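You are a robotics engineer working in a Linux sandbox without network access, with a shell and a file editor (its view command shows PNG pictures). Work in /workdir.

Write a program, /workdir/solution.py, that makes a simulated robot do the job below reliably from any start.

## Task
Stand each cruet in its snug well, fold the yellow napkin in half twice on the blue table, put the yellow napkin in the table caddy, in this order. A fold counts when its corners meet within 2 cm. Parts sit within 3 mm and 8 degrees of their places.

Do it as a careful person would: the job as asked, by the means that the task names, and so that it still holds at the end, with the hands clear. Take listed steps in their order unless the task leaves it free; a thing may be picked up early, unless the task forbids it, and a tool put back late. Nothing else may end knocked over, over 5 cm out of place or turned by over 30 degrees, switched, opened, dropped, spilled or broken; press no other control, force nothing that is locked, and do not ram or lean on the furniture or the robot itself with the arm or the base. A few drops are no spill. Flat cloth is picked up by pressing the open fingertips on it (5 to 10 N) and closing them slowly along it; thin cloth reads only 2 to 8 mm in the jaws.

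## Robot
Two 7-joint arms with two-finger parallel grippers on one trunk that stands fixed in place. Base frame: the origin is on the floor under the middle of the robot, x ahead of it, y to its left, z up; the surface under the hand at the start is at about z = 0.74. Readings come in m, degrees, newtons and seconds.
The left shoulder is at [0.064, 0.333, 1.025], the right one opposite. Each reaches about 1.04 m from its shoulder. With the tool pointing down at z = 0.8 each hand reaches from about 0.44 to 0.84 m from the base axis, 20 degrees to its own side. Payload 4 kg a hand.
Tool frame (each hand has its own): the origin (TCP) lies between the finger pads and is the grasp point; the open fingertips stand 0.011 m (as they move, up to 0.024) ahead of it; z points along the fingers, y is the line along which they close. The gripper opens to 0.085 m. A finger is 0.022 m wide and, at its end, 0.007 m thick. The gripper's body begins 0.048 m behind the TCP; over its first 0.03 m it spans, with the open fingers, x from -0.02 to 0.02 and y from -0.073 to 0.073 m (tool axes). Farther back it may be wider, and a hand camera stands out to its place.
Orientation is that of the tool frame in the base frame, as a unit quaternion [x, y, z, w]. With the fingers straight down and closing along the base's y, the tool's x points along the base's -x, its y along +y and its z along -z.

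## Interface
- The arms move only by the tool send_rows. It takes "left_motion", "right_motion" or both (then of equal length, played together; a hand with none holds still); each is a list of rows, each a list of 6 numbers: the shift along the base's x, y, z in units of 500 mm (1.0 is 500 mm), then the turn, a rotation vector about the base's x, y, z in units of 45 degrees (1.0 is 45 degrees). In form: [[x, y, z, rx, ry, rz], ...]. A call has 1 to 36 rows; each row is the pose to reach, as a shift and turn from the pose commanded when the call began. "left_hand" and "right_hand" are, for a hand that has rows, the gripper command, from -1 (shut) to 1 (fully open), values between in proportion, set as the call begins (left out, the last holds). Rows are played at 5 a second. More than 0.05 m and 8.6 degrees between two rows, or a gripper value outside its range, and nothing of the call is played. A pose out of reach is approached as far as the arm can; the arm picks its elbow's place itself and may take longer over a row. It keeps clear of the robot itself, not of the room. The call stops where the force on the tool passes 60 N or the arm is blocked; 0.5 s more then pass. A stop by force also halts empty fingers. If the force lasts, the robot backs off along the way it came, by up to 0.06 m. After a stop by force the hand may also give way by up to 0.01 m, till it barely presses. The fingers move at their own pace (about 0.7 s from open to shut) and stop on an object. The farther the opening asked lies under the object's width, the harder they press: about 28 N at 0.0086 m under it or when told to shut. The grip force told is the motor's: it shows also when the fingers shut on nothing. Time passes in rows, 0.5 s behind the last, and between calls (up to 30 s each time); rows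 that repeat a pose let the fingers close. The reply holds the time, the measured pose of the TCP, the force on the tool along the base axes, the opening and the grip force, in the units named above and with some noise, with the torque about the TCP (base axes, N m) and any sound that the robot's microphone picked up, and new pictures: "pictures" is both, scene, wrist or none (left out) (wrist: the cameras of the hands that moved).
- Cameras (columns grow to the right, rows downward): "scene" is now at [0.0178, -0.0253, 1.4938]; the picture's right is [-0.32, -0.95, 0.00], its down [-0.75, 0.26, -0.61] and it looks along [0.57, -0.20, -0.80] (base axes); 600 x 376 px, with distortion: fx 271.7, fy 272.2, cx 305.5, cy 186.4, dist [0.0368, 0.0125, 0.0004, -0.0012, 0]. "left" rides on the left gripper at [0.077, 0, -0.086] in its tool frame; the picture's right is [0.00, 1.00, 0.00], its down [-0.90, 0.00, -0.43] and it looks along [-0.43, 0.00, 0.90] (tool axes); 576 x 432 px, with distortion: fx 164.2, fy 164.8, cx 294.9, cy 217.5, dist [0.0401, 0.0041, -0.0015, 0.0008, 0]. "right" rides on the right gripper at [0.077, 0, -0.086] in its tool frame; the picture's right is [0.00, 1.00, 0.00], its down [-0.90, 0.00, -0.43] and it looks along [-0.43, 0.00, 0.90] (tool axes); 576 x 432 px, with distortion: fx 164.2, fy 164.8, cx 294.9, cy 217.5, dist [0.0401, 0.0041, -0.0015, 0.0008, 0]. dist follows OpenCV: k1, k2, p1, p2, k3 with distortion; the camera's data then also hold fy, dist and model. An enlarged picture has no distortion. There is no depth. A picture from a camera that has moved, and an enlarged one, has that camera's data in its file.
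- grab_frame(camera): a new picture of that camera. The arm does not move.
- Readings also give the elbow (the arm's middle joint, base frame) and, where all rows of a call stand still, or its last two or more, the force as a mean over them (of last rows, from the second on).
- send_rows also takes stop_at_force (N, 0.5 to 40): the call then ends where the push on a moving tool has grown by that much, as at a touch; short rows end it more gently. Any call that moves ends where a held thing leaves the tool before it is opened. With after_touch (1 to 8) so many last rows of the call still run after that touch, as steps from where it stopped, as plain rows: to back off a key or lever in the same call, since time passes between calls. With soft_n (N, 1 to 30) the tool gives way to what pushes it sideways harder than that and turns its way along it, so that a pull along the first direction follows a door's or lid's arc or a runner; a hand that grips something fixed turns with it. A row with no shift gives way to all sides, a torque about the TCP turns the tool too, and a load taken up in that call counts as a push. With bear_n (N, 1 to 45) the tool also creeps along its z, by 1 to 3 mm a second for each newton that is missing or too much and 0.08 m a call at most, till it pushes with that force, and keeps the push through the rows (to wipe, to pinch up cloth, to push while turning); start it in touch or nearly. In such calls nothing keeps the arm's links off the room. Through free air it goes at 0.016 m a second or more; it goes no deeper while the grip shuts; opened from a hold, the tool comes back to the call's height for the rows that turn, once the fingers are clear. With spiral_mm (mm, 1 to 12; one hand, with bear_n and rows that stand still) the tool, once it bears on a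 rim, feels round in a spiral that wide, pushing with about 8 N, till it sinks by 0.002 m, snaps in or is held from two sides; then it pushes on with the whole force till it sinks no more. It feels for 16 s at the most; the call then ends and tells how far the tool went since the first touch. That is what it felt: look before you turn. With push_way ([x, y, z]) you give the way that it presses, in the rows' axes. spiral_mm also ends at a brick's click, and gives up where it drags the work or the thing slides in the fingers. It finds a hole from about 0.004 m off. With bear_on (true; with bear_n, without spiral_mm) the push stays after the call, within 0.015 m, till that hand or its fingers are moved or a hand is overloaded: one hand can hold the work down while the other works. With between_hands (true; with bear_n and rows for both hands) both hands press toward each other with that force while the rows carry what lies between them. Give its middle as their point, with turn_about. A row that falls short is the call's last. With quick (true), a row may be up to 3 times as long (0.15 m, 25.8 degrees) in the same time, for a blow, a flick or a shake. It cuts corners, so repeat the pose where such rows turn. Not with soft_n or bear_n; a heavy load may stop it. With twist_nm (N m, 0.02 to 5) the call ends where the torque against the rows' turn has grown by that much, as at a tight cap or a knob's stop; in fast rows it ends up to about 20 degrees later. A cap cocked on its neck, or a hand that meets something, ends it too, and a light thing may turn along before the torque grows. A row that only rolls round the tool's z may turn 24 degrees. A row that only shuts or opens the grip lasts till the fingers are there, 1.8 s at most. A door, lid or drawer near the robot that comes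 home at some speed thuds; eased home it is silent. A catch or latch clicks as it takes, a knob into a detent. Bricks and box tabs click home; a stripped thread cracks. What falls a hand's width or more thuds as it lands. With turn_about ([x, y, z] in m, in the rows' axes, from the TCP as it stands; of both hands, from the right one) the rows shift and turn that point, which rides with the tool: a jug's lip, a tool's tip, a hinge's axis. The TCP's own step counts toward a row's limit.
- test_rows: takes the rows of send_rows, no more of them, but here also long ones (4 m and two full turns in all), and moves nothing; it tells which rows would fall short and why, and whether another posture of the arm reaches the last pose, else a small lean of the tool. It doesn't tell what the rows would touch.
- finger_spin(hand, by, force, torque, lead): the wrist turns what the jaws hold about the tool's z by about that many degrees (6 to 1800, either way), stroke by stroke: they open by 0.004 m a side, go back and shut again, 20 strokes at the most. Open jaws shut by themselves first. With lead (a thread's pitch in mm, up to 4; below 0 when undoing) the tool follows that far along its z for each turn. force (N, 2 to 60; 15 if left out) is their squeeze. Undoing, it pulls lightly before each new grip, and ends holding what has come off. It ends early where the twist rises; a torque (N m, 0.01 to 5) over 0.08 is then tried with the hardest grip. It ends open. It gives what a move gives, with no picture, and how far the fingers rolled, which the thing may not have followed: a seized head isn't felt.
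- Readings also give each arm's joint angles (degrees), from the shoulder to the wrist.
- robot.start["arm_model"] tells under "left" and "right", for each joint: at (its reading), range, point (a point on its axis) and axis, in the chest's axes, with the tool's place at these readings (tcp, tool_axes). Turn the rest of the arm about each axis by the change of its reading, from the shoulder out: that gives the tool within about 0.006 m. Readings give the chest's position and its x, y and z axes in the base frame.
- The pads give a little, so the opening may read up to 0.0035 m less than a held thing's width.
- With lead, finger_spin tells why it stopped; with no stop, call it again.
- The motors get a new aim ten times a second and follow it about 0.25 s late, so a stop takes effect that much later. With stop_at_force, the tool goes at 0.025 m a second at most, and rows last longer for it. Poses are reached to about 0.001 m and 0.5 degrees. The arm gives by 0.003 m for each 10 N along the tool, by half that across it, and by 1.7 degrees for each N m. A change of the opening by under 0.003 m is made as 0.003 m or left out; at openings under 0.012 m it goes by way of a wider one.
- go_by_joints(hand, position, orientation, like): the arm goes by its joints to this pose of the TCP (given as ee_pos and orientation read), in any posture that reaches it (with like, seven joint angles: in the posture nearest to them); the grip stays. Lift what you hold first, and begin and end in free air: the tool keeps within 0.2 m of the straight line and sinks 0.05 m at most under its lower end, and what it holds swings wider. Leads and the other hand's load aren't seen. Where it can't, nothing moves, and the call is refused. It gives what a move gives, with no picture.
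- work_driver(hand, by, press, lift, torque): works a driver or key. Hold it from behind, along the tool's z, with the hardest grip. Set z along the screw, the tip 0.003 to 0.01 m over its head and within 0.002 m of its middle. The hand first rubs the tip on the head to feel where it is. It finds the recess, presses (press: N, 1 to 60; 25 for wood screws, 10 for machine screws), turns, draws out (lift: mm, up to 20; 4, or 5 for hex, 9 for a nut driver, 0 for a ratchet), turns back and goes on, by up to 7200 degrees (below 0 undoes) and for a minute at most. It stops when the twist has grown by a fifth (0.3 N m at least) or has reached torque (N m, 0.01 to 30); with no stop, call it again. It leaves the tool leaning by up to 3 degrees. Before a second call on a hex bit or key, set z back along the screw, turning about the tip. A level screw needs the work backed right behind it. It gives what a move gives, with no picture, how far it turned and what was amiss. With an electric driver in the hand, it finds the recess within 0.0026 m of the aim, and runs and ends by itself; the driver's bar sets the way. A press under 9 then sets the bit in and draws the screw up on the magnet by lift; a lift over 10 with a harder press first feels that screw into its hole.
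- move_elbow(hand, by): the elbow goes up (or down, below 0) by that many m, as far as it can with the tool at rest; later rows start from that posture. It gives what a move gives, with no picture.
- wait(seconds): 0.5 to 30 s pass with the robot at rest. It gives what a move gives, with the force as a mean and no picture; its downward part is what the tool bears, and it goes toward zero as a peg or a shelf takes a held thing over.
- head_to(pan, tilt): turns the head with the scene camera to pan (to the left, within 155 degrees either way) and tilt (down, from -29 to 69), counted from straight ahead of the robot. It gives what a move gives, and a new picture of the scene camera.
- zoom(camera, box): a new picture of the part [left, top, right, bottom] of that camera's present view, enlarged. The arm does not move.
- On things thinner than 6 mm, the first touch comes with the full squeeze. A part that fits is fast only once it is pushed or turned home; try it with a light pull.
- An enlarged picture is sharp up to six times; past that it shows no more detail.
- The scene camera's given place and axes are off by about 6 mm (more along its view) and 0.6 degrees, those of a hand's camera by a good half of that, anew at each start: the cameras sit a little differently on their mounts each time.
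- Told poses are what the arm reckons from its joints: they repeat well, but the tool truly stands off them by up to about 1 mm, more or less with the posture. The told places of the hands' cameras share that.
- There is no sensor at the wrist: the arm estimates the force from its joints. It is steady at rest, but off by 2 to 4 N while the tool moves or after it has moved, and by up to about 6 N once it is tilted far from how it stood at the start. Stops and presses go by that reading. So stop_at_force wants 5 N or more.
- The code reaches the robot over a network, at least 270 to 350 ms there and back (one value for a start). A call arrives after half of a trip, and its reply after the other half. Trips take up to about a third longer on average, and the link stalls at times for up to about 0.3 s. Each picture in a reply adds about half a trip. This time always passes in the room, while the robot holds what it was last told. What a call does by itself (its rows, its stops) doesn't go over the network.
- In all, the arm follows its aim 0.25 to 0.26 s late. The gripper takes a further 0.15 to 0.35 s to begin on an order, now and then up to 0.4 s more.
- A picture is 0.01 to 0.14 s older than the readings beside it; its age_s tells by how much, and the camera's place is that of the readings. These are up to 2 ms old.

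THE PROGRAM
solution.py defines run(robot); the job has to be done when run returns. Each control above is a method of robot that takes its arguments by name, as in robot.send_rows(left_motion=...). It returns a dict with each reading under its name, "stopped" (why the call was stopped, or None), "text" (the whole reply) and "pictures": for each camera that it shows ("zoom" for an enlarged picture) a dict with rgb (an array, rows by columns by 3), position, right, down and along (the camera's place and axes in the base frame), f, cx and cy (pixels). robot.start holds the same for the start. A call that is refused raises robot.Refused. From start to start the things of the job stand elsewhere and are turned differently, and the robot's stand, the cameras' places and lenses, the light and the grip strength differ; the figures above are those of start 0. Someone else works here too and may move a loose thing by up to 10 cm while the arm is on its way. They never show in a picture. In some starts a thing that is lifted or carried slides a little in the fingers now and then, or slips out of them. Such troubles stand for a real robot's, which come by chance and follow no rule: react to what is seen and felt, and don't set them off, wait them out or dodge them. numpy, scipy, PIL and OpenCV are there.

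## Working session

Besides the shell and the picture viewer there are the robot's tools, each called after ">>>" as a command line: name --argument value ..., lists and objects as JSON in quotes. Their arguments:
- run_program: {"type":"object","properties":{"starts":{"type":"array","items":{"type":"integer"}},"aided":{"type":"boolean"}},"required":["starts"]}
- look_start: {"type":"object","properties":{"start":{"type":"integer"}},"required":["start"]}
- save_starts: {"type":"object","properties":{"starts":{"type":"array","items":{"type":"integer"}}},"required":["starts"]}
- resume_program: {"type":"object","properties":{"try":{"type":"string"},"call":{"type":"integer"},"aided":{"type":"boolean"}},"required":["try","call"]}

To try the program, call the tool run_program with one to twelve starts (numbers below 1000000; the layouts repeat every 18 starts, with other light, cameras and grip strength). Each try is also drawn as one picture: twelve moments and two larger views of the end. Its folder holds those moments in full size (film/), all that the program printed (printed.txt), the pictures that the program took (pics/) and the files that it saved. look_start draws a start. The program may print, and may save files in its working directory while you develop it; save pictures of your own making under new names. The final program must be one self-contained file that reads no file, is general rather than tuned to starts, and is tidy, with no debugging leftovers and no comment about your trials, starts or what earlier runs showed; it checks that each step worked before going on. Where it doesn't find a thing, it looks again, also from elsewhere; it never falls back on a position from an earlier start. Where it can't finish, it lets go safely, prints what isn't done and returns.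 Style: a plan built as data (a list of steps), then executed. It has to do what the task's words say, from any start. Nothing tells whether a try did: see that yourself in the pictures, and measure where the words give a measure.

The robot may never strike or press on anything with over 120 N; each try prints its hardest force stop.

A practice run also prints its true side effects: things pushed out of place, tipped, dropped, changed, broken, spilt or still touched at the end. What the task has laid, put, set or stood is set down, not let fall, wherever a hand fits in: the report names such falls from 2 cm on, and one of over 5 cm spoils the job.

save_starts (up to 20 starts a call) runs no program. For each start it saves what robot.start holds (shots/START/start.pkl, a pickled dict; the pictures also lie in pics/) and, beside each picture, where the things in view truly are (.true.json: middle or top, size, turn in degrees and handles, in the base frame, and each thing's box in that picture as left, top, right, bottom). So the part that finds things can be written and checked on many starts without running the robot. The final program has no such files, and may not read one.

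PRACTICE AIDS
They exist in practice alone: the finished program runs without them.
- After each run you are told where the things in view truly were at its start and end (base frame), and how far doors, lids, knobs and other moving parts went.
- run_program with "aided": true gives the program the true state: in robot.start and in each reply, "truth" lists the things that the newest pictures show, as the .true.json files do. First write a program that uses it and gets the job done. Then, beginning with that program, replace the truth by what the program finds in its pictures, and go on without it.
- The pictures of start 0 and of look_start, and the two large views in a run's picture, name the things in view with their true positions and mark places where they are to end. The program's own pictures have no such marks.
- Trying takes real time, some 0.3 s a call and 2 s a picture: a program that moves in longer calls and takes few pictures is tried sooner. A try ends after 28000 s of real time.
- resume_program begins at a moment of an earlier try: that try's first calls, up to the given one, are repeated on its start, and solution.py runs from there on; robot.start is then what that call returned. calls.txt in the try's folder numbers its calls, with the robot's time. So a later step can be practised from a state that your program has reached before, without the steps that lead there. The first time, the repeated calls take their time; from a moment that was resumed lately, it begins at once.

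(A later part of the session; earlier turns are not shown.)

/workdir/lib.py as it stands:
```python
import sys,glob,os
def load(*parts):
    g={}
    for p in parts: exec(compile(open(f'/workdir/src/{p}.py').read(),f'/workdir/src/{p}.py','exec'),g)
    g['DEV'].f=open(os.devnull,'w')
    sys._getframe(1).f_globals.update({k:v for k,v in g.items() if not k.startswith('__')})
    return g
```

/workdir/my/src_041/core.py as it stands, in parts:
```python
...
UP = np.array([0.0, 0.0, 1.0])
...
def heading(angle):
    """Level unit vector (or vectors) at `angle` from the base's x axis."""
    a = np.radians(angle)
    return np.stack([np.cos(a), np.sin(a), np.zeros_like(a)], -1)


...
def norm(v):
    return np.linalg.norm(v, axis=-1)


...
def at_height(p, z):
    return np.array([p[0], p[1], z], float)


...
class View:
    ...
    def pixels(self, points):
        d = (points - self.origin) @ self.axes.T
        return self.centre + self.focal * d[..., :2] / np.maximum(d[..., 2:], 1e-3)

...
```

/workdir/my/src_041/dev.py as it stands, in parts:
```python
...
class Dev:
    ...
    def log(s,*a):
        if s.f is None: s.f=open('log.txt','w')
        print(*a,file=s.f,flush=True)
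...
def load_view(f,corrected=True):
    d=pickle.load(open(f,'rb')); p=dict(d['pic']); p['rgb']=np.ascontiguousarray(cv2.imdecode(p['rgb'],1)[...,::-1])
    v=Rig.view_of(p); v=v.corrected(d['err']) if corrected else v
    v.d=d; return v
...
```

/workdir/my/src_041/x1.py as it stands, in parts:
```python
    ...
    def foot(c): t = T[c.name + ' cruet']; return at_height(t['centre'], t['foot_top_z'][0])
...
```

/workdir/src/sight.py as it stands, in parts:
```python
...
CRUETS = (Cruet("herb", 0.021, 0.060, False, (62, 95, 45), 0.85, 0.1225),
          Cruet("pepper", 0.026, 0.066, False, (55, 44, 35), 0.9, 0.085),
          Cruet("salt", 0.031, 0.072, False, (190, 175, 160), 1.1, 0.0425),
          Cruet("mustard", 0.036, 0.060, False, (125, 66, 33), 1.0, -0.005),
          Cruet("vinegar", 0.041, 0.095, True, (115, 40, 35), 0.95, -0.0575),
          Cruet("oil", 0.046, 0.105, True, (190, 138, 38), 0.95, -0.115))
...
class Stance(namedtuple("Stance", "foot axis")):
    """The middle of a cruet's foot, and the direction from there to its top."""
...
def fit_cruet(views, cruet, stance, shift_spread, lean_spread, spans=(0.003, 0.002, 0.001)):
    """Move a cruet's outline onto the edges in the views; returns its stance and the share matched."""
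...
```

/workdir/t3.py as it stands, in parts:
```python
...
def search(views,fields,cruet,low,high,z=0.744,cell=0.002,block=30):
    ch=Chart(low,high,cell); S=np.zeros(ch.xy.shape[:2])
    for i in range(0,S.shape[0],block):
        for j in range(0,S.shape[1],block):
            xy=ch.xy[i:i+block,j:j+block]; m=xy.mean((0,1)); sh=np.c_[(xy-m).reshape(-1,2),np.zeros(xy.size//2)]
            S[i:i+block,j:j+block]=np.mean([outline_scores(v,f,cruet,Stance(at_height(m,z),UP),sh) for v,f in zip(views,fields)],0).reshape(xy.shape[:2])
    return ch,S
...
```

View /workdir/my/a.png

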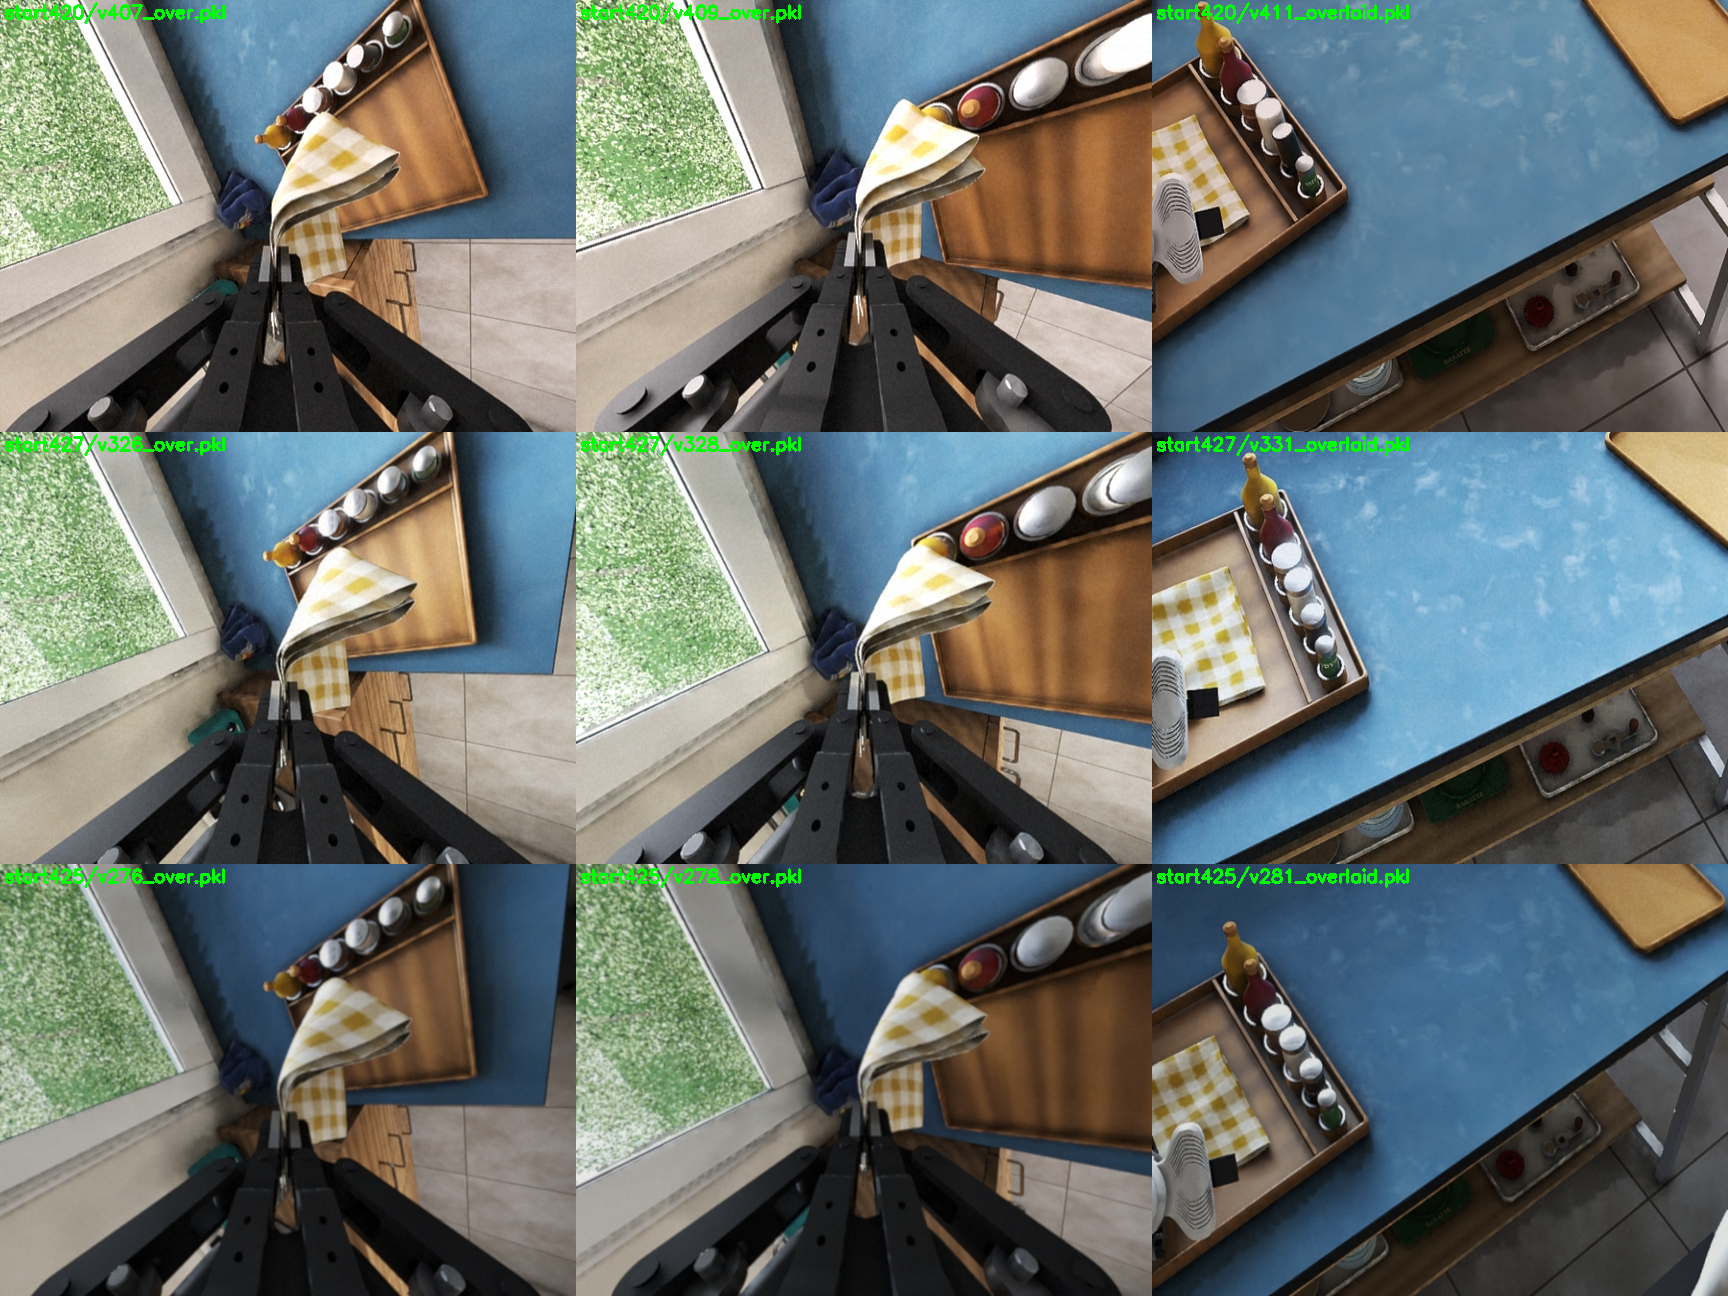

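View /workdir/runs/043_start420/film.png

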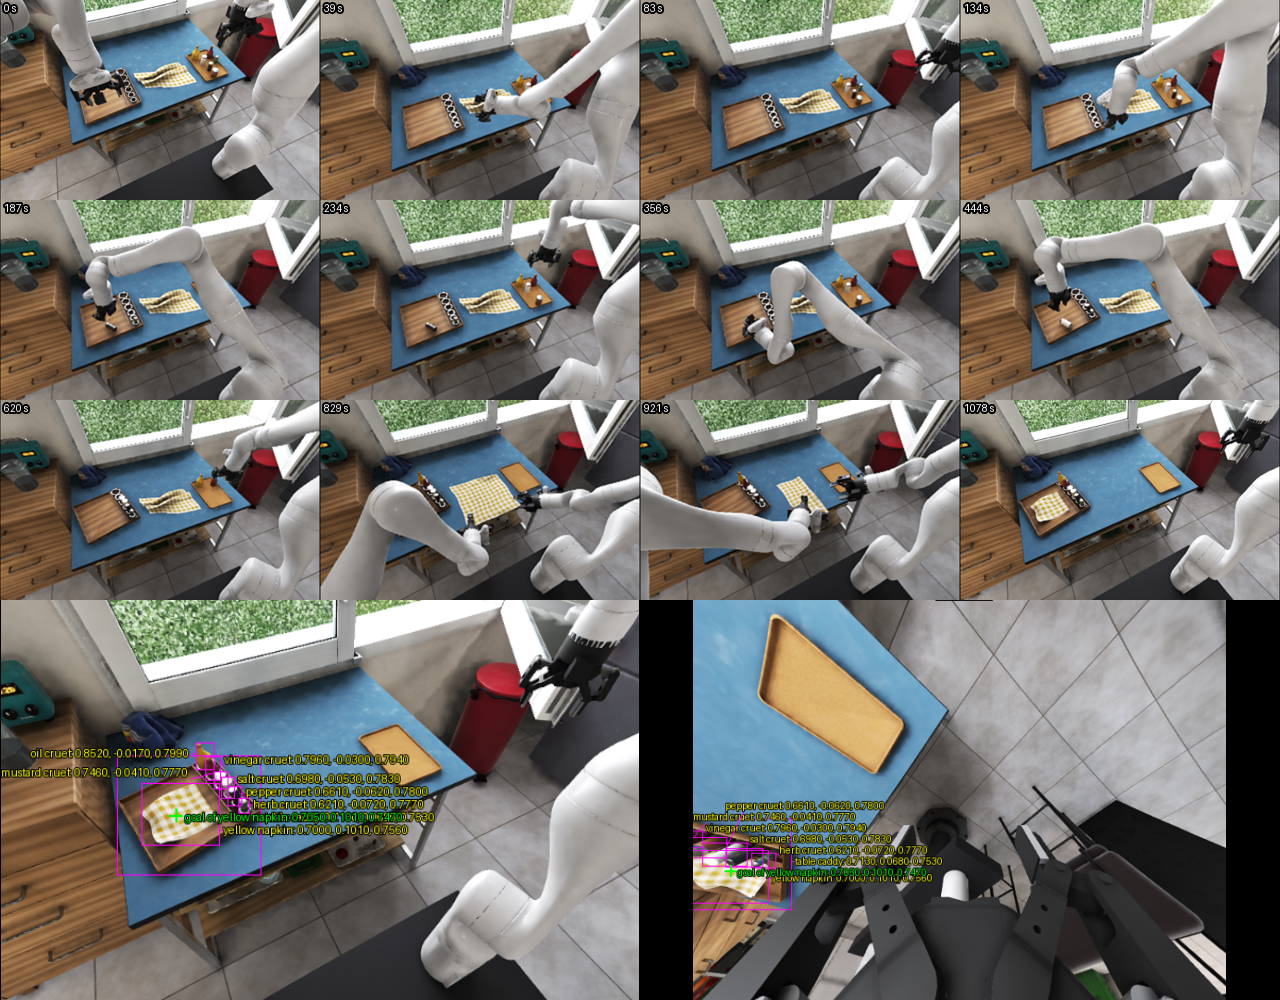

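```bash
cd /workdir && cat > t_refit.py <<'E'
from lib import *
g=load('core','dev','sight','seen','cruets')
part=int(sys.argv[1]); byname={c.name:c for c in CRUETS}
for k,d in enumerate(sorted(glob.glob('runs/043_*')+glob.glob('runs/038_*'))):
    if k%2!=part: continue
    st=None
    for f in sorted(glob.glob(d+'/v*_near.pkl')+glob.glob(d+'/v*_open.pkl')+glob.glob(d+'/v*_held.pkl')):
        v=load_view(f); c=byname[f.split('_')[-2]]; kind=f.split('_')[-1][:4]
        t=[t for t in v.d['truth'] if t['name']==c.name+' cruet']
        if not t or t[0]['tilt']>10: continue
        t=t[0]; foot=np.array(t['centre'])-UP*c.height/2; foot[2]=0.7465 if foot[2]>0.743 else 0.74
        if kind=='near' or st is None: st=Stance(foot,UP); st=fit_cruet([v],c,st,(0.003,0.003,0.0001),0.02,(0.005,0.004))[0]
        out=[]
        for zs in (0.0001,0.002):
            m,s=fit_cruet([v],c,st,(0.003,0.003,zs),0.02,(0.004,0.003,0.002,0.001))
            neg=max(fit_cruet([v],c,Stance(st.foot+heading(a)*r,UP),(0.003,0.003,zs),0.02,(0.004,0.003,0.002,0.001))[1] for a,r in ((0,0.045),(180,0.05))) if kind!='held' else 0
            out+=[round(s,2),round(neg,2),*((m.foot-st.foot)*1000).round(1)]
        if kind=='near': st=Stance(at_height(m.foot,st.foot[2]),UP)
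        print(d[5:],c.name,kind,*out,flush=True)
E
(python t_refit.py 0 > my/o0.txt 2>&1 &) ; (python t_refit.py 1 > my/o1.txt 2>&1 &) ; sed -n 84,125p runs/043_start420/log.txt | cut -c1-250; grep -n "salt" runs/043_start420/log.txt | grep -E "R |LOW" | cut -c1-200;  grep -B12 -A3 "meets something" runs/043_start42[04]/log.txt | cut -c26-250
```

```text
59 zoom right pepper_well
track False [-0.     -0.     -0.0403] 1.0
60 send_rows t 176.2 {} right [0.5794, -0.0832, 0.848] F [-3.6, -8.1, 8.3] gap 0.0257 q [5, 45, -38, 90, 45, 46, -50] 
R FAIL stand cruet 2 of 6 in its well the hand does not get the pepper cruet over its place
R choice pepper held room [56] at [589, 56, 795] yaw 37 tilt 14 lean 0 stands at 14 {'name': 'pepper cruet', 'centre': [0.575, -0.084, 0.826], 'size': [0.026, 0.026, 0.066], 'yaw': 30.0, 'tilt': 49, 'foot_top_z': [0.793, 0.86]}
61 send_rows t 178.5 {} right [0.5894, 0.0601, 0.8563] F [0.9, -0.7, 0.1] gap 0.0257 q [15, 55, -46, 72, 46, 55, -29] 
62 send_rows t 180.6 {} right [0.5884, 0.0555, 0.8452] F [0.4, -0.8, 1.0] gap 0.0257 q [15, 56, -45, 72, 46, 54, -29] 
63 send_rows t 183.9 {'stop_at_force': 9} right [0.5893, 0.0562, 0.7986] F [0.7, 0.0, -0.1] gap 0.0257 q [16, 59, -41, 75, 49, 49, -31] STOP stopped in row 8 (right hand): the force on the tool changed by as much as was asked; the commanded pose now 
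64 send_rows t 185.4 {'right_hand': -0.24705882352941178} right [0.5893, 0.0562, 0.7987] F [0.9, 0.0, 0.1] gap 0.0325 q [16, 59, -41, 75, 49, 49, -31] 
65 send_rows t 186.8 {} right [0.5891, 0.0559, 0.8637] F [0.1, -0.6, 0.9] gap 0.0325 q [16, 54, -44, 72, 44, 56, -27] 
66 send_rows t 188.1 {} left [0.3199, 0.4198, 1.0997] F [-0.5, -0.6, 1.7] gap 0.0853 q [-112, 15, -110, 100, 14, 86, -19] right [0.5888, 0.0559, 0.9295] F [0.6, -1.0, 0.4] gap 0.0325 q [15, 50, -47, 66, 42, 64, -24] 
PLAN pepper 0.0126 14
67 go_by_joints t 190.5 {'hand': 'right'} right [0.4878, -0.0203, 0.966] F [0.1, -1.1, 0.7] gap 0.0325 q [12, 29, -36, 92, 23, 52, -19] 
68 send_rows t 192.1 {'right_hand': 1.0} right [0.4877, -0.0199, 0.9657] F [0.0, -1.5, 0.6] gap 0.0853 q [12, 29, -36, 92, 23, 52, -19] 
69 zoom right pepper_hover
sight pepper 0.64 0.67 [-5.186   2.8079  0.0205] err [-5.8  0.2 20. ]
R FAIL stand cruet 2 of 6 in its well the pepper cruet is no longer where it was
70 send_rows t 193.8 {} left [0.3199, 0.4198, 1.0997] F [-1.3, -1.3, 2.1] gap 0.0853 q [-112, 15, -110, 100, 14, 86, -19] right [0.4877, -0.0199, 0.9657] F [0.1, -1.5, 0.5] gap 0.0853 q [12, 29, -36, 92, 23, 52, -19] 
71 go_by_joints t 196.6 {'hand': 'right'} right [0.4858, -0.1524, 1.0012] F [0.9, -0.7, -0.1] gap 0.0853 q [-27, 17, -61, 111, 29, 38, -26] 
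72 zoom right wells
track False [-0.     -0.0012  0.7673] 0.31666666666666665
track True [0.0154 0.0091 2.246 ] 1.0
73 go_by_joints t 203.2 {'hand': 'right'} right [0.423, 0.0658, 0.976] F [1.0, -0.5, 0.3] gap 0.0853 q [39, 31, -35, 92, 51, 63, -97] 
74 zoom right survey
75 go_by_joints t 208.8 {'hand': 'right'} right [0.4966, -0.013, 1.0147] F [0.9, -1.1, 0.8] gap 0.0853 q [11, 27, -38, 85, 22, 59, -16] 
76 zoom right survey
77 go_by_joints t 214.5 {'hand': 'right'} right [0.5506, -0.1067, 0.976] F [0.9, -0.9, -0.5] gap 0.0853 q [-13, 31, -36, 91, -9, 48, 65] 
78 zoom right survey
match pepper 0.97 Stance(foot=array([ 0.5634, -0.0773,  0.746 ]), axis=array([0.0001, 0.    , 1.    ])) True err [ -26.6 -135.3   19. ]
match pepper 0.78 Stance(foot=array([ 0.5997, -0.0732,  0.7459]), axis=array([ 0.    , -0.0001,  1.    ])) True err [   9.7 -131.2   18.9]
79 go_by_joints t 221.3 {'hand': 'right'} right [0.33, -0.7204, 1.08] F [0.5, -0.4, -0.6] gap 0.0853 q [-75, 26, -33, 71, 14, 87, -6] 
80 zoom scene table
81 go_by_joints t 228.1 {'hand': 'right'} right [0.5948, -0.4585, 0.9754] F [-0.3, -1.4, 0.4] gap 0.0853 q [-19, 31, -30, 90, 48, 62, -94] 
82 zoom right survey
83 go_by_joints t 233.7 {'hand': 'right'} right [0.5619, -0.5615, 1.0148] F [2.0, -0.1, 0.0] gap 0.0853 q [-46, 28, -34, 82, 20, 60, -15] 
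84 zoom right survey
85 go_by_joints t 239.3 {'hand': 'right'} right [0.5065, -0.6545, 0.9754] F [0.3, -1.4, 1.5] gap 0.0853 q [-71, 32, -34, 89, -9, 49, 64] 
86 zoom right survey
match pepper 0.78 Stance(foot=array([ 0.6423, -0.5897,  0.746 ]), axis=array([0.0001, 0.    , 1.    ])) True err [  52.3 -647.7   19. ]
87 go_by_joints t 256.4 {'hand': 'right'} right [0.4067, 0.1016, 0.9759] F [-0.7, -1.8, -0.7] gap 0.0853 q [45, 32, -31, 89, 48, 62, -93] 
88 zoom right survey
89 go_by_joints t 261.9 {'hand': 'right'} right [0.486, 0.0281, 1.0143] F [0.4, -1.6, 0.3] gap 0.0853 q [17, 29, -37, 81, 22, 61, -16] 
240:R slide salt [-0.6  0.2  0.2] 0.8 0.79 0.83 true [ 0.5  1.6 -0.9] tilt 1
242:LOWERED salt 0.0502
243:R FAIL stand cruet 3 of 6 in its well the salt cruet meets something above its well
244:R choice salt held room [55] at [603, 62, 795] yaw 36 tilt 14 lean 0 stands at 14 {'name': 'salt cruet', 'centre': [0.651, -0.069, 0.832], 'size': [0.031, 0.031, 0.072], 'yaw': 39.0, 'tilt': 28, '
259:R FAIL stand cruet 3 of 6 in its well the salt cruet is no longer where it was
279:R choice salt lying room [21] at [618, 75, 773] yaw -143 tilt -30 lean 0 stands at 62 {'name': 'salt cruet', 'centre': [0.625, 0.079, 0.763], 'size': [0.031, 0.031, 0.072], 'yaw': 127.0, 'tilt': 9
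294:R choice salt held room [27] at [630, 67, 786] yaw 20 tilt 63 lean 0 stands at 63 {'name': 'salt cruet', 'centre': [0.624, 0.08, 0.762], 'size': [0.031, 0.031, 0.072], 'yaw': 126.0, 'tilt': 90, 'f
323:R slide salt [ 0.3 -1.3  0.1] 0.1 0.8 0.78 true [ 3.1  1.2 -0.6] tilt 180
325:LOWERED salt 0.0157
-refit salt 0.95 [-0.2562  0.0196  0.0801] err [-1.7 -0.7  0.6]
-154 send_rows t 421.3 {'right_hand': -1.0} right [0.6385, -0.5889, 0.7945] F [0.0, -1.1, 0.3] gap 0.0304 q [-38, 53, -26, 80, 32, 40, -22] 
-155 zoom right salt_held
-refit salt 0.83 [-0.6718 -0.9608  0.0368] err [-1.1 -0.7  0.5]
-156 send_rows t 426.6 {} right [0.5219, -0.0898, 0.8601] F [-0.5, -2.6, -0.2] gap 0.0304 q [10, 36, -31, 101, 39, 39, -54] 
-157 zoom right salt_well
-track False [-0.0001  0.0002  0.0435] 0.9333333333333333
-158 send_rows t 430.2 {} right [0.6417, -0.0705, 0.8519] F [-7.1, -6.2, 11.1] gap 0.0304 q [10, 50, -32, 75, 38, 52, -41] 
-159 zoom right salt_slide
-R slide salt [-0.6  0.2  0.2] 0.8 0.79 0.83 true [ 0.5  1.6 -0.9] tilt 1
-160 send_rows t 432.4 {'stop_at_force': 9} right [0.6458, -0.0698, 0.8452] F [-2.3, -1.8, 3.4] gap 0.0304 q [10, 51, -31, 76, 38, 50, -42] STOP stopped in row 2 (right hand): the force on the tool changed by as much as was a
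-LOWERED salt 0.0502
:R FAIL stand cruet 3 of 6 in its well the salt cruet meets something above its well
-R choice salt held room [55] at [603, 62, 795] yaw 36 tilt 14 lean 0 stands at 14 {'name': 'salt cruet', 'centre': [0.651, -0.069, 0.832], 'size': [0.031, 0.031, 0.072], 'yaw': 39.0, 'tilt': 28, 'foot_top_z': [0.791, 0.874]}
-161 send_rows t 434.8 {} right [0.6036, 0.0625, 0.8585] F [0.1, -1.3, -0.7] gap 0.0304 q [18, 55, -40, 68, 40, 55, -24] 
-162 send_rows t 436.9 {} right [0.6039, 0.0624, 0.845] F [-0.4, -0.5, -0.2] gap 0.0304 q [18, 56, -39, 68, 40, 55, -24] 

-77 send_rows t 219.2 {'right_hand': -1.0} right [0.645, -0.6787, 0.7949] F [0.8, -0.2, 0.6] gap 0.0304 q [-41, 58, -26, 67, 36, 49, -38] 
-78 zoom right salt_held
-refit salt 0.78 [1.3143 1.8262 0.0532] err [-0.2  2.9  0.2]
-79 send_rows t 225.5 {} right [0.7076, -0.1733, 0.889] F [0.0, 0.4, -1.4] gap 0.0304 q [-12, 65, -61, 52, 42, 75, 47] 
-80 zoom right salt_well
-track False [-0.0012 -0.003   1.0349] 0.2833333333333333
-track True [-0.0014 -0.005  -1.4706] 1.0
-81 send_rows t 230.2 {} right [0.7326, -0.0621, 0.8462] F [-0.6, 0.6, -0.9] gap 0.0304 q [3, 72, -58, 37, 44, 76, 45] 
-82 zoom right salt_slide
-R slide salt [ 2.1  2.1 -1.8] -2.3 0.76 0.7 true [  2.1   1.3 -16.5] tilt 1
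-83 send_rows t 232.9 {'stop_at_force': 9} right [0.732, -0.0632, 0.8301] F [0.1, 0.7, 0.6] gap 0.0304 q [3, 73, -57, 39, 44, 74, 45] STOP stopped in row 4 (right hand): the force on the tool changed by as much as was asked; 
-LOWERED salt 0.0344
:R FAIL stand cruet 3 of 6 in its well the salt cruet meets something above its well
-R choice salt held room [48] at [542, -71, 796] yaw 29 tilt 14 lean 0 stands at 14 {'name': 'salt cruet', 'centre': [0.732, -0.062, 0.801], 'size': [0.031, 0.031, 0.072], 'yaw': 87.0, 'tilt': 0, 'foot_top_z': [0.764, 0.837]}
-84 send_rows t 236.0 {} right [0.5425, -0.0695, 0.8599] F [-0.6, -0.1, -0.4] gap 0.0304 q [8, 39, -32, 96, 32, 39, -26] 
-85 send_rows t 238.1 {} right [0.5415, -0.0707, 0.8459] F [0.1, -0.4, 1.1] gap 0.0304 q [9, 40, -30, 98, 34, 36, -27] 
```

```bash
cd /workdir && python - <<'E'
import glob,re
for f in sorted(glob.glob('runs/043*/log.txt')):
    L=open(f).read().split('\n')
    for i,l in enumerate(L):
        if l.startswith('LOWERED') and float(l.split()[2])>0.002:
            out=[]
            for x in L[i+1:i+6]:
                if x.startswith('SEAT'): out.append(x[5:]); break
                if 'send_rows' in x and 'bear_n' in x: out.append(('spiral' if 'spiral' in x else 'soft')+' '+re.search(r'right (\[.*?\])',x).group(1))
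            print(f[9:-8],l[8:],re.search(r'right (\[.*?\])',L[i-1]).group(1),*out)
E
sleep 200; cat my/o0.txt my/o1.txt | wc -l;  cat my/o0.txt my/o1.txt | awk '$4<0.62 || $9<0.62' | head -50
```

```text
start418 pepper 0.0176 [0.777, -0.0121, 0.8127] soft [0.7765, -0.0126, 0.812] spiral [0.7762, -0.0132, 0.7953] pepper [-1.5091 -0.8644  0.1791]
start418 salt 0.0161 [0.7797, 0.0302, 0.8113] soft [0.7793, 0.0304, 0.8] salt [-0.683   0.0608  4.7632]
start418 mustard 0.0167 [0.7831, 0.0778, 0.8115] soft [0.7833, 0.0777, 0.8004] mustard [-0.2781  0.0088  5.6013]
start418 vinegar 0.0156 [0.7857, 0.1291, 0.8106] soft [0.7863, 0.1299, 0.7951] vinegar [-0.1007  0.2985  0.1004]
start419 salt 0.0161 [0.7479, -0.0784, 0.8114] soft [0.748, -0.0788, 0.7959] salt [ 0.2409 -1.1085  0.6028]
start419 vinegar 0.0242 [0.7435, 0.021, 0.8199] soft [0.7435, 0.0217, 0.8051] vinegar [ 0.0258 -1.1976  9.4032]
start419 oil 0.0279 [0.7416, 0.0793, 0.8238] soft [0.7409, 0.0793, 0.8061] oil [ 0.118  -0.293  10.2222]
start420 pepper 0.0164 [0.5998, -0.0748, 0.811] soft [0.5999, -0.0744, 0.8108] spiral [0.597, -0.0759, 0.7945] pepper [-2.7331 -1.4299 -0.1378]
start420 salt 0.0502 [0.6458, -0.0698, 0.8452]
start420 salt 0.0157 [0.6982, -0.0535, 0.8115] soft [0.6974, -0.0537, 0.8106] salt [-1.433  -0.4907 14.7646]
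start421 herb 0.0203 [0.8023, 0.1945, 0.8152] soft [0.8026, 0.1945, 0.8152] spiral [0.804, 0.1961, 0.7959] herb [2.4487 2.149  1.0009]
start421 pepper 0.0182 [0.7651, 0.1893, 0.813] soft [0.7635, 0.1872, 0.8002] pepper [-1.636  -1.8877  5.3944]
start422 pepper 0.0024 [0.7805, -0.0271, 0.7971] soft [0.7807, -0.0268, 0.797] pepper [0.361  0.6996 2.3339]
start422 vinegar 0.0028 [0.7773, 0.1137, 0.7976] soft [0.7775, 0.1139, 0.7976] vinegar [0.9089 0.4248 2.8067]
start422 salt 0.0034 [0.7799, 0.0157, 0.7988] soft [0.78, 0.0158, 0.7987] salt [0.7985 0.0859 3.284 ]
start423 salt 0.0061 [0.7822, 0.0394, 0.8016] soft [0.7822, 0.0407, 0.8004] salt [0.0441 2.4929 4.9132]
start424 pepper 0.0177 [0.7311, -0.0973, 0.8127] soft [0.7307, -0.0975, 0.8124] spiral [0.725, -0.1074, 0.7952] pepper [ -5.837  -10.7342   0.1759]
start424 salt 0.0344 [0.732, -0.0632, 0.8301]
start424 salt 0.0178 [0.7327, -0.0619, 0.8132] soft [0.7326, -0.062, 0.8131] spiral [0.7313, -0.063, 0.7952] salt [-1.7724 -1.2951 -0.1595]
start424 mustard 0.0167 [0.7369, -0.0166, 0.8116] soft [0.7351, -0.0164, 0.8027] mustard [-2.3823 -0.7408  7.8266]
start424 vinegar 0.0197 [0.7418, 0.0364, 0.8147] soft [0.7417, 0.0363, 0.8147] spiral [0.7402, 0.0354, 0.7975] vinegar [-2.3014 -1.1594  2.4801]
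start425 salt 0.0049 [0.5814, -0.1595, 0.8] soft [0.5819, -0.1592, 0.7999] salt [ 0.4896 -0.2913  4.7665]
start426 pepper 0.0166 [0.7269, -0.1048, 0.8117] soft [0.7266, -0.1044, 0.7949] pepper [-0.5151  0.322  -0.2307]
start426 salt 0.0163 [0.7284, -0.0625, 0.812] soft [0.7277, -0.0626, 0.7956] salt [-1.9558 -0.8873 -0.1024]
start426 mustard 0.019 [0.7303, -0.0139, 0.8144] soft [0.7302, -0.0141, 0.8144] spiral [0.728, -0.0158, 0.7957] mustard [-2.3918 -1.4921  0.2657]
start426 oil 0.0155 [0.7307, 0.095, 0.8109] soft [0.7308, 0.0942, 0.7947] oil [-0.6343 -0.8538 -0.7363]
start427 herb 0.0034 [0.5656, -0.0639, 0.7981] soft [0.5661, -0.0637, 0.798] herb [0.3609 0.1359 3.2733]
start428 salt 0.0041 [0.7816, -0.0406, 0.7996] soft [0.7822, -0.0404, 0.7996] salt [1.0469 2.1065 4.0947]
start428 mustard 0.0025 [0.7888, 0.0036, 0.7973] soft [0.7889, 0.0039, 0.7971] mustard [0.9991 0.5235 2.2773]
start428 vinegar 0.0031 [0.7978, 0.0557, 0.7984] soft [0.7977, 0.0561, 0.7976] vinegar [0.6169 1.043  2.3138]
start429 salt 0.0223 [0.5093, 0.1355, 0.8175] soft [0.5089, 0.1354, 0.7999] salt [-0.8085  0.6456  4.6718]
start429 vinegar 0.0042 [0.4949, 0.0363, 0.7996] soft [0.4949, 0.0365, 0.7995] vinegar [-0.7511  1.2973  4.1342]
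428
038_start378 herb held 0.53 0 -0.1 -0.7 0.0 0.57 0 3.6 -2.7 8.2
038_start389 herb held 0.6 0 0.2 -1.7 0.0 0.54 0 1.7 -3.0 6.1
043_start418 herb held 0.62 0 1.3 -1.3 0.0 0.53 0 4.8 -1.8 8.1
043_start424 herb held 0.55 0 -0.0 -1.2 0.0 0.63 0 3.3 -2.0 7.1
043_start424 pepper held 0.56 0 0.1 0.5 0.0 0.62 0 1.7 -0.5 3.2
043_start426 herb held 0.63 0 0.5 -0.3 0.0 0.6 0 1.7 -1.0 4.4
043_start426 pepper held 0.51 0 0.8 0.2 0.0 0.52 0 2.2 -1.0 4.9
043_start419 herb held 0.56 0 0.4 -0.7 0.0 0.56 0 0.9 -1.1 2.7
043_start421 salt open 0.5 0.32 -1.0 -0.3 0.1 0.98 0.31 -0.7 -0.6 3.4
043_start421 salt open 0.46 0.29 -0.6 -0.3 0.1 1.0 0.32 -0.2 -0.5 3.4
043_start421 salt open 0.46 0.33 -1.0 -0.5 0.1 0.98 0.29 -0.6 -0.7 3.4
043_start421 salt open 0.48 0.34 -0.8 -0.2 0.1 1.0 0.32 -0.4 -0.6 3.5
043_start421 salt open 0.46 0.32 -1.1 -0.5 0.1 1.0 0.33 -0.8 -0.8 3.4
043_start421 salt open 0.46 0.28 -0.8 -0.4 0.1 0.98 0.28 -0.4 -0.6 3.2
043_start421 salt open 0.42 0.34 -0.9 -0.5 0.1 1.0 0.34 -0.5 -0.7 3.5
043_start421 salt open 0.46 0.29 -0.7 -0.4 0.1 0.98 0.32 -0.3 -0.7 3.6
043_start429 herb held 0.56 0 -0.3 -1.1 0.0 0.58 0 1.6 -3.2 7.7
043_start429 pepper held 0.59 0 0.7 0.2 0.1 0.62 0 2.7 0.0 5.4
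```

```bash
cd /workdir && sed -n 243,345p runs/043_start420/log.txt | grep -vE "go_by_joints|zoom" | cut -c1-330; python - <<'E'
from lib import *
g=load('core','dev','sight','seen','cruets')
for d in sorted(glob.glob('runs/04[23]*')+glob.glob('runs/03[458]*')):
    T={}
    for f in sorted(glob.glob(d+'/v*.pkl'))[::-1]:
        for t in pickle.load(open(f,'rb'))['truth'] or []:
            if t['name'].endswith('cruet'): T.setdefault(t['name'],t['tilt'])
        if len(T)==6: break
    if max(T.values(),default=0)>3: print(d,T)
E
```

```text
R FAIL stand cruet 3 of 6 in its well the salt cruet meets something above its well
R choice salt held room [55] at [603, 62, 795] yaw 36 tilt 14 lean 0 stands at 14 {'name': 'salt cruet', 'centre': [0.651, -0.069, 0.832], 'size': [0.031, 0.031, 0.072], 'yaw': 39.0, 'tilt': 28, 'foot_top_z': [0.791, 0.874]}
161 send_rows t 434.8 {} right [0.6036, 0.0625, 0.8585] F [0.1, -1.3, -0.7] gap 0.0304 q [18, 55, -40, 68, 40, 55, -24] 
162 send_rows t 436.9 {} right [0.6039, 0.0624, 0.845] F [-0.4, -0.5, -0.2] gap 0.0304 q [18, 56, -39, 68, 40, 55, -24] 
163 send_rows t 440.2 {'stop_at_force': 9} right [0.6035, 0.0622, 0.798] F [0.3, -0.2, -0.1] gap 0.0304 q [19, 59, -36, 70, 42, 49, -26] STOP stopped in row 8 (right hand): the force on the tool changed by as much as was asked; the commanded pose now lies on the row's line, as far along as the tool got
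164 send_rows t 441.7 {'right_hand': -0.12941176470588245} right [0.603, 0.0627, 0.7983] F [0.6, 0.2, 0.2] gap 0.0372 q [19, 59, -36, 70, 42, 49, -26] 
165 send_rows t 443.2 {} right [0.603, 0.0613, 0.8691] F [-0.2, -0.7, -1.2] gap 0.0372 q [18, 54, -38, 67, 38, 56, -22] 
166 send_rows t 444.5 {} left [0.3199, 0.4198, 1.0997] F [-0.5, -1.5, 1.3] gap 0.0853 q [-112, 16, -110, 100, 14, 86, -20] right [0.6036, 0.0612, 0.9294] F [0.2, -0.5, -1.1] gap 0.0375 q [18, 51, -41, 62, 36, 64, -20] 
PLAN salt 0.0137 14
168 send_rows t 448.8 {'right_hand': 1.0} right [0.5018, -0.0134, 0.9663] F [1.4, -0.5, -1.1] gap 0.0849 q [14, 30, -34, 88, 23, 53, -18] 
sight salt 1.02 0.41 [ 8.1033  8.1049 -0.0018] err [-13.   -9.6  20. ]
170 send_rows t 451.7 {'right_hand': 0.0588235294117645} right [0.6122, 0.0694, 0.8483] F [-0.5, -1.2, -0.5] gap 0.045 q [23, 54, -27, 65, 28, 52, -16] 
refit salt 0.26 [-2.5874 -0.9503  0.0096] err [-15.6 -10.5  20. ]
R FAIL stand cruet 3 of 6 in its well the salt cruet is no longer where it was
172 send_rows t 453.7 {} left [0.3199, 0.4198, 1.0996] F [-1.4, -0.4, 1.6] gap 0.0853 q [-112, 16, -110, 100, 14, 86, -20] right [0.6119, 0.0695, 0.9305] F [1.0, -0.4, -1.7] gap 0.045 q [23, 50, -30, 59, 27, 63, -14] 
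track False [-0.0018 -0.0015  0.0895] 0.13333333333333333
track True [0.0381 0.0195 8.3617] 0.375
track False [-0.0018 -0.0013  0.1145] 0.26666666666666666
track True [0.0381 0.0195 8.3544] 1.0
match salt 1.1 Stance(foot=array([0.6494, 0.0976, 0.7642]), axis=array([-0.8027, -0.595 , -0.0404])) False err [-4.5 -2.8 -0.2]
match salt 1.1 Stance(foot=array([0.6494, 0.0977, 0.7643]), axis=array([-0.802 , -0.5956, -0.0443])) True err [-4.5 -2.8 -0.2]
match salt 1.1 Stance(foot=array([0.6495, 0.0976, 0.7643]), axis=array([-0.8031, -0.5941, -0.0451])) True err [-4.5 -2.8 -0.4]
match salt 0.95 Stance(foot=array([0.5959, 0.0578, 0.7635]), axis=array([ 0.8014,  0.5976, -0.0247])) True err [-0.3  0.4 -0.4]
match salt 0.95 Stance(foot=array([0.5958, 0.0579, 0.7634]), axis=array([ 0.8019,  0.597 , -0.0227])) True err [-0.3  0.4 -0.4]
match salt 0.95 Stance(foot=array([0.5895, 0.0532, 0.7627]), axis=array([ 0.8047,  0.5936, -0.0084])) True err [-6.6 -4.4 -0.6]
R choice salt lying room [21] at [618, 75, 773] yaw -143 tilt -30 lean 0 stands at 62 {'name': 'salt cruet', 'centre': [0.625, 0.079, 0.763], 'size': [0.031, 0.031, 0.072], 'yaw': 127.0, 'tilt': 90, 'foot_top_z': [0.742, 0.783]}
182 send_rows t 491.6 {'right_hand': 1.0} right [0.5033, -0.0104, 0.9372] F [0.6, -1.0, 0.9] gap 0.0849 q [11, 30, -36, 98, 30, 40, -24] 
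sight salt 1.17 0.85 [-0.1827 -0.4354  0.3986] err [-4.7 -3.2 -0.2]
185 send_rows t 503.9 {'right_hand': 0.0588235294117645} right [0.616, 0.0724, 0.8328] F [1.3, -0.9, 0.1] gap 0.045 q [23, 48, -22, 87, 43, 21, 146] 
refit salt 0.7 [ 0.5387  0.4984 -0.0675] err [-4.2 -2.7 -0.3]
187 send_rows t 508.2 {'stop_at_force': 9} right [0.6188, 0.0755, 0.7732] F [1.1, -0.9, -0.4] gap 0.045 q [27, 54, -14, 87, 46, 14, 140] 
refit salt 0.66 [ 1.453   0.9594 -0.1258] err [-2.7 -1.8 -0.4]
189 send_rows t 510.4 {'right_hand': -1.0} right [0.6189, 0.0756, 0.7737] F [1.3, -0.9, -0.4] gap 0.0304 q [27, 54, -14, 87, 46, 14, 140] 
refit salt 0.66 [0.6752 1.627  0.0632] err [-2.5 -2.1  0.8]
R choice salt held room [27] at [630, 67, 786] yaw 20 tilt 63 lean 0 stands at 63 {'name': 'salt cruet', 'centre': [0.624, 0.08, 0.762], 'size': [0.031, 0.031, 0.072], 'yaw': 126.0, 'tilt': 90, 'foot_top_z': [0.742, 0.783]}
191 send_rows t 513.5 {} right [0.618, 0.0759, 0.9699] F [0.5, -1.4, -0.3] gap 0.0304 q [18, 40, -32, 77, 34, 41, 156] 
R refused swing 20 it found no way there; nothing moved
R refused swing 0 it found no way there; nothing moved
193 send_rows t 532.2 {} right [0.6303, 0.0674, 0.8362] F [1.1, -1.5, -0.5] gap 0.0304 q [14, 67, -48, 108, 147, 69, -131] 
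194 send_rows t 535.5 {'stop_at_force': 9} right [0.6304, 0.0672, 0.7898] F [1.3, -0.3, 1.1] gap 0.0304 q [15, 73, -46, 106, 152, 71, -133] STOP stopped in row 8 (right hand): the force on the tool changed by as much as was asked; the commanded pose now lies on the row's line, as far along as the tool got
195 send_rows t 536.9 {'right_hand': -0.12941176470588245} right [0.6303, 0.0672, 0.7897] F [1.6, -0.1, 0.5] gap 0.0372 q [15, 73, -46, 106, 152, 71, -133] 
196 send_rows t 538.5 {} right [0.6303, 0.0674, 0.8682] F [0.8, -0.8, -1.1] gap 0.0372 q [13, 63, -50, 108, 144, 67, -128] 
PLAN salt 0.0133 14
197 send_rows t 540.7 {} right [0.6317, 0.0666, 0.9294] F [1.2, -1.4, -0.4] gap 0.0372 q [11, 56, -53, 108, 136, 63, -123] 
199 send_rows t 550.1 {'right_hand': 1.0} right [0.5371, -0.0017, 0.9661] F [0.6, -1.4, 0.2] gap 0.0853 q [16, 34, -31, 81, 22, 56, -16] 
sight salt 1.3 0.95 [2.2553 1.0647 0.0658] err [ 0.5 -0.3  0.1]
201 send_rows t 553.0 {'right_hand': 0.0588235294117645} right [0.6443, 0.071, 0.8484] F [0.5, -2.4, 0.5] gap 0.0453 q [24, 57, -25, 57, 26, 56, -13] 
refit salt 0.72 [-2.0613 -1.1562  0.1135] err [-1.6 -1.5  0.2]
203 send_rows t 557.0 {'stop_at_force': 9} right [0.6408, 0.0709, 0.7955] F [-1.4, -0.4, 1.6] gap 0.0453 q [24, 60, -24, 61, 27, 50, -15] 
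refit salt 0.57 [-0.6136 -0.9646  0.0664] err [-2.2 -2.4  0.2]
205 send_rows t 559.8 {'right_hand': -1.0} right [0.6408, 0.0711, 0.796] F [0.2, -1.3, 1.8] gap 0.0304 q [24, 60, -24, 61, 27, 50, -14] 
refit salt 0.56 [-1.6041 -0.4242 -0.0174] err [-3.2 -2.9  0.2]
207 send_rows t 563.3 {} right [0.5822, -0.0931, 0.8794] F [0.3, -0.7, -0.4] gap 0.0304 q [12, 38, -22, 90, 23, 42, -25] 
track False [-0.0001 -0.0002 -0.0063] 0.8166666666666667
209 send_rows t 567.0 {} right [0.6991, -0.0535, 0.8464] F [0.2, 0.6, 1.1] gap 0.0304 q [14, 55, -22, 61, 24, 53, -19] 
R slide salt [ 0.3 -1.3  0.1] 0.1 0.8 0.78 true [ 3.1  1.2 -0.6] tilt 180
211 send_rows t 570.4 {'stop_at_force': 9} right [0.6982, -0.0535, 0.8115] F [-0.5, -1.4, 0.9] gap 0.0304 q [15, 57, -20, 63, 24, 49, -19] STOP stopped in row 6 (right hand): the force on the tool changed by as much as was asked; the commanded pose now lies on the row's line, as far along as the tool got
LOWERED salt 0.0157
212 send_rows t 573.9 {'bear_n': 10, 'push_way': [0, 0, -1], 'soft_n': 4} right [0.6974, -0.0537, 0.8106] F [-4.8, -3.0, 9.4] gap 0.0304 q [15, 57, -20, 64, 24, 49, -19] 
SEAT salt [-1.433  -0.4907 14.7646]
213 send_rows t 575.7 {'right_hand': -0.12941176470588245} right [0.6973, -0.0537, 0.8107] F [0.3, -0.8, 1.0] gap 0.0372 q [15, 57, -20, 64, 24, 48, -19] 
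214 send_rows t 577.2 {} right [0.6968, -0.0538, 0.8613] F [-0.4, -0.9, 0.7] gap 0.0372 q [14, 54, -21, 61, 23, 54, -17] 
215 send_rows t 579.1 {'right_hand': 1.0} right [0.5678, -0.0988, 0.9001] F [-0.1, -1.1, -0.3] gap 0.0853 q [24, 27, -4, 112, 34, 11, -40] 
sight salt 0.99 0.68 [1.9076 0.8204 0.0927] err [ 0.4 -0.5  0.1]
PLAN mustard 0.0146 14
217 send_rows t 581.2 {} right [0.5675, -0.0988, 0.9301] F [1.1, -1.0, 0.6] gap 0.0853 q [20, 24, -9, 110, 31, 17, -36] 
219 send_rows t 587.5 {'right_hand': 1.0} right [0.4096, -0.5324, 0.9652] F [0.8, -0.7, 0.2] gap 0.0853 q [-77, 17, -58, 113, 23, 45, -22] 
sight mustard 1.04 0.87 [ 0.1754 -0.3609 -0.0159] err [-0.8 -0.8  0.5]
221 send_rows t 590.4 {'right_hand': 0.17647058823529393} right [0.5202, -0.5945, 0.8365] F [0.0, -0.5, -0.4] gap 0.0505 q [-54, 42, -38, 101, 44, 37, -37] 
refit mustard 0.95 [-0.443   0.0298  0.0172] err [-1.2 -0.7  0.5]
223 send_rows t 593.8 {'stop_at_force': 9} right [0.5194, -0.5948, 0.7942] F [0.0, -1.2, 0.7] gap 0.0505 q [-51, 45, -33, 103, 48, 31, -41] 
refit mustard 0.95 [-0.4166  0.2138  0.089 ] err [-1.6 -0.5  0.6]
225 send_rows t 596.4 {'right_hand': -1.0} right [0.5197, -0.5947, 0.7946] F [-0.3, -1.1, 0.8] gap 0.0357 q [-51, 45, -33, 103, 48, 31, -41] 
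runs/043_start420 {'oil cruet': 0, 'vinegar cruet': 0, 'mustard cruet': 0, 'salt cruet': 180, 'pepper cruet': 170, 'herb cruet': 0}
```

```bash
cd /workdir && ls runs/043_start420/v*.pkl | xargs -n1 basename | sed -n 20,90p | tr '\n' ' '; grep -n "match pepper" runs/043_start420/log.txt | cut -c1-190 | tail -12; python - <<'E'
from lib import *
g=load('core','dev','sight','seen','cruets')
d='runs/043_start420'
ims=[]
for n in (176,178,180,183,186,200,202,88,90,92):
    f=glob.glob(f'{d}/v{n:03d}_*.pkl')[0]; v=load_view(f); name='salt' if n>170 else 'pepper'
    t=[t for t in v.d['truth'] if t['name']==name+' cruet']
    c=v.pixels(np.array(t[0]['centre'])) if t else v.centre; r=0.06*v.focal/norm(np.array(t[0]['centre'])-v.origin) if t else 100
    M=np.array([[160/r,0,160-c[0]*160/r],[0,160/r,160-c[1]*160/r]]); im=cv2.warpAffine(np.ascontiguousarray(v.rgb[...,::-1]),M,(320,320),flags=cv2.INTER_CUBIC); cv2.putText(im,f.split('/')[-1],(4,18),0,0.5,(0,255,0),1); ims.append(im)
cv2.imwrite('my/a.png',np.vstack([np.hstack(ims[:5]),np.hstack(ims[5:])]))
E
```

```text
v053_pepper_near.pkl v055_pepper_open.pkl v057_pepper_held.pkl v059_pepper_well.pkl v069_pepper_hover.pkl v072_wells.pkl v074_survey.pkl v076_survey.pkl v078_survey.pkl v080_table.pkl v082_survey.pkl v084_survey.pkl v086_survey.pkl v088_survey.pkl v090_survey.pkl v092_survey.pkl v095_pepper_fallen.pkl v098_pepper_near.pkl v100_pepper_open.pkl v102_pepper_held.pkl v111_pepper_fallen.pkl v114_pepper_near.pkl v116_pepper_open.pkl v118_pepper_held.pkl v128_pepper_hover.pkl v130_pepper_near.pkl v132_pepper_open.pkl v134_pepper_held.pkl v136_pepper_well.pkl v138_pepper_slide.pkl v145_pepper_stood.pkl v149_salt_hover.pkl v151_salt_near.pkl v153_salt_open.pkl v155_salt_held.pkl v157_salt_well.pkl v159_salt_slide.pkl v169_salt_hover.pkl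 v171_salt_near.pkl v174_wells.pkl v176_survey.pkl v178_survey.pkl v180_survey.pkl v183_salt_fallen.pkl v186_salt_near.pkl v188_salt_open.pkl v190_salt_held.pkl v200_salt_hover.pkl v202_salt_near.pkl v204_salt_open.pkl v206_salt_held.pkl v208_salt_well.pkl v210_salt_slide.pkl v216_salt_stood.pkl v220_mustard_hover.pkl v222_mustard_near.pkl v224_mustard_open.pkl v226_mustard_held.pkl v228_mustard_well.pkl v230_mustard_slide.pkl v235_mustard_stood.pkl v239_vinegar_hover.pkl v241_vinegar_near.pkl v243_vinegar_open.pkl v245_vinegar_held.pkl v247_vinegar_well.pkl v249_vinegar_slide.pkl v254_vinegar_stood.pkl v258_oil_hover.pkl v260_oil_near.pkl v262_oil_open.pkl 131:match pepper 0.91 Stance(foot=array([ 0.6618, -0.0991,  0.7689]), axis=array([ 0.589 ,  0.8079, -0.0186])) True err [  91.3 -130.5    8.3]
132:match pepper 0.9 Stance(foot=array([ 0.5668, -0.0423,  0.7655]), axis=array([ 0.7105, -0.6887, -0.1443])) True err [   0.2 -123.     0.7]
133:match pepper 0.9 Stance(foot=array([ 0.6691, -0.0344,  0.7606]), axis=array([-0.5633, -0.8253,  0.0405])) True err [  60.5 -119.6    2. ]
134:match pepper 0.9 Stance(foot=array([ 0.6288, -0.0851,  0.7699]), axis=array([ 0.6201,  0.7729, -0.1347])) True err [  59.3 -117.6    5.5]
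135:match pepper 0.9 Stance(foot=array([ 0.6277, -0.0359,  0.7589]), axis=array([-0.5743, -0.8166,  0.0577])) True err [  18.7 -120.9    0.8]
136:match pepper 0.86 Stance(foot=array([ 0.562 , -0.0474,  0.7534]), axis=array([ 0.8111, -0.5699,  0.1319])) True err [  -1.2 -124.2   -2.2]
137:match pepper 0.86 Stance(foot=array([0.5996, 0.0797, 0.7665]), axis=array([-0.6986, -0.6442, -0.3113])) False err [-13.4   0.5  -3.8]
138:match pepper 0.86 Stance(foot=array([ 0.7644, -0.0291,  0.7635]), axis=array([-0.1529, -0.9693, -0.1925])) True err [ 169.4 -119.1   -2.9]
139:match pepper 0.84 Stance(foot=array([ 0.5906, -0.0866,  0.7626]), axis=array([ 0.6699,  0.7128, -0.2076])) True err [  22.7 -121.1   -4.3]
140:match pepper 0.84 Stance(foot=array([0.5513, 0.0397, 0.7617]), axis=array([0.7686, 0.6374, 0.0546])) True err [-13.4   2.8   3.5]
141:match pepper 0.84 Stance(foot=array([ 0.5644, -0.0758,  0.746 ]), axis=array([-0.,  0.,  1.])) True err [ -25.6 -133.8   19. ]
142:match pepper 0.72 Stance(foot=array([ 0.597 , -0.0687,  0.7461]), axis=array([0.    , 0.0001, 1.    ])) True err [   7.  -126.7   19.1]
```

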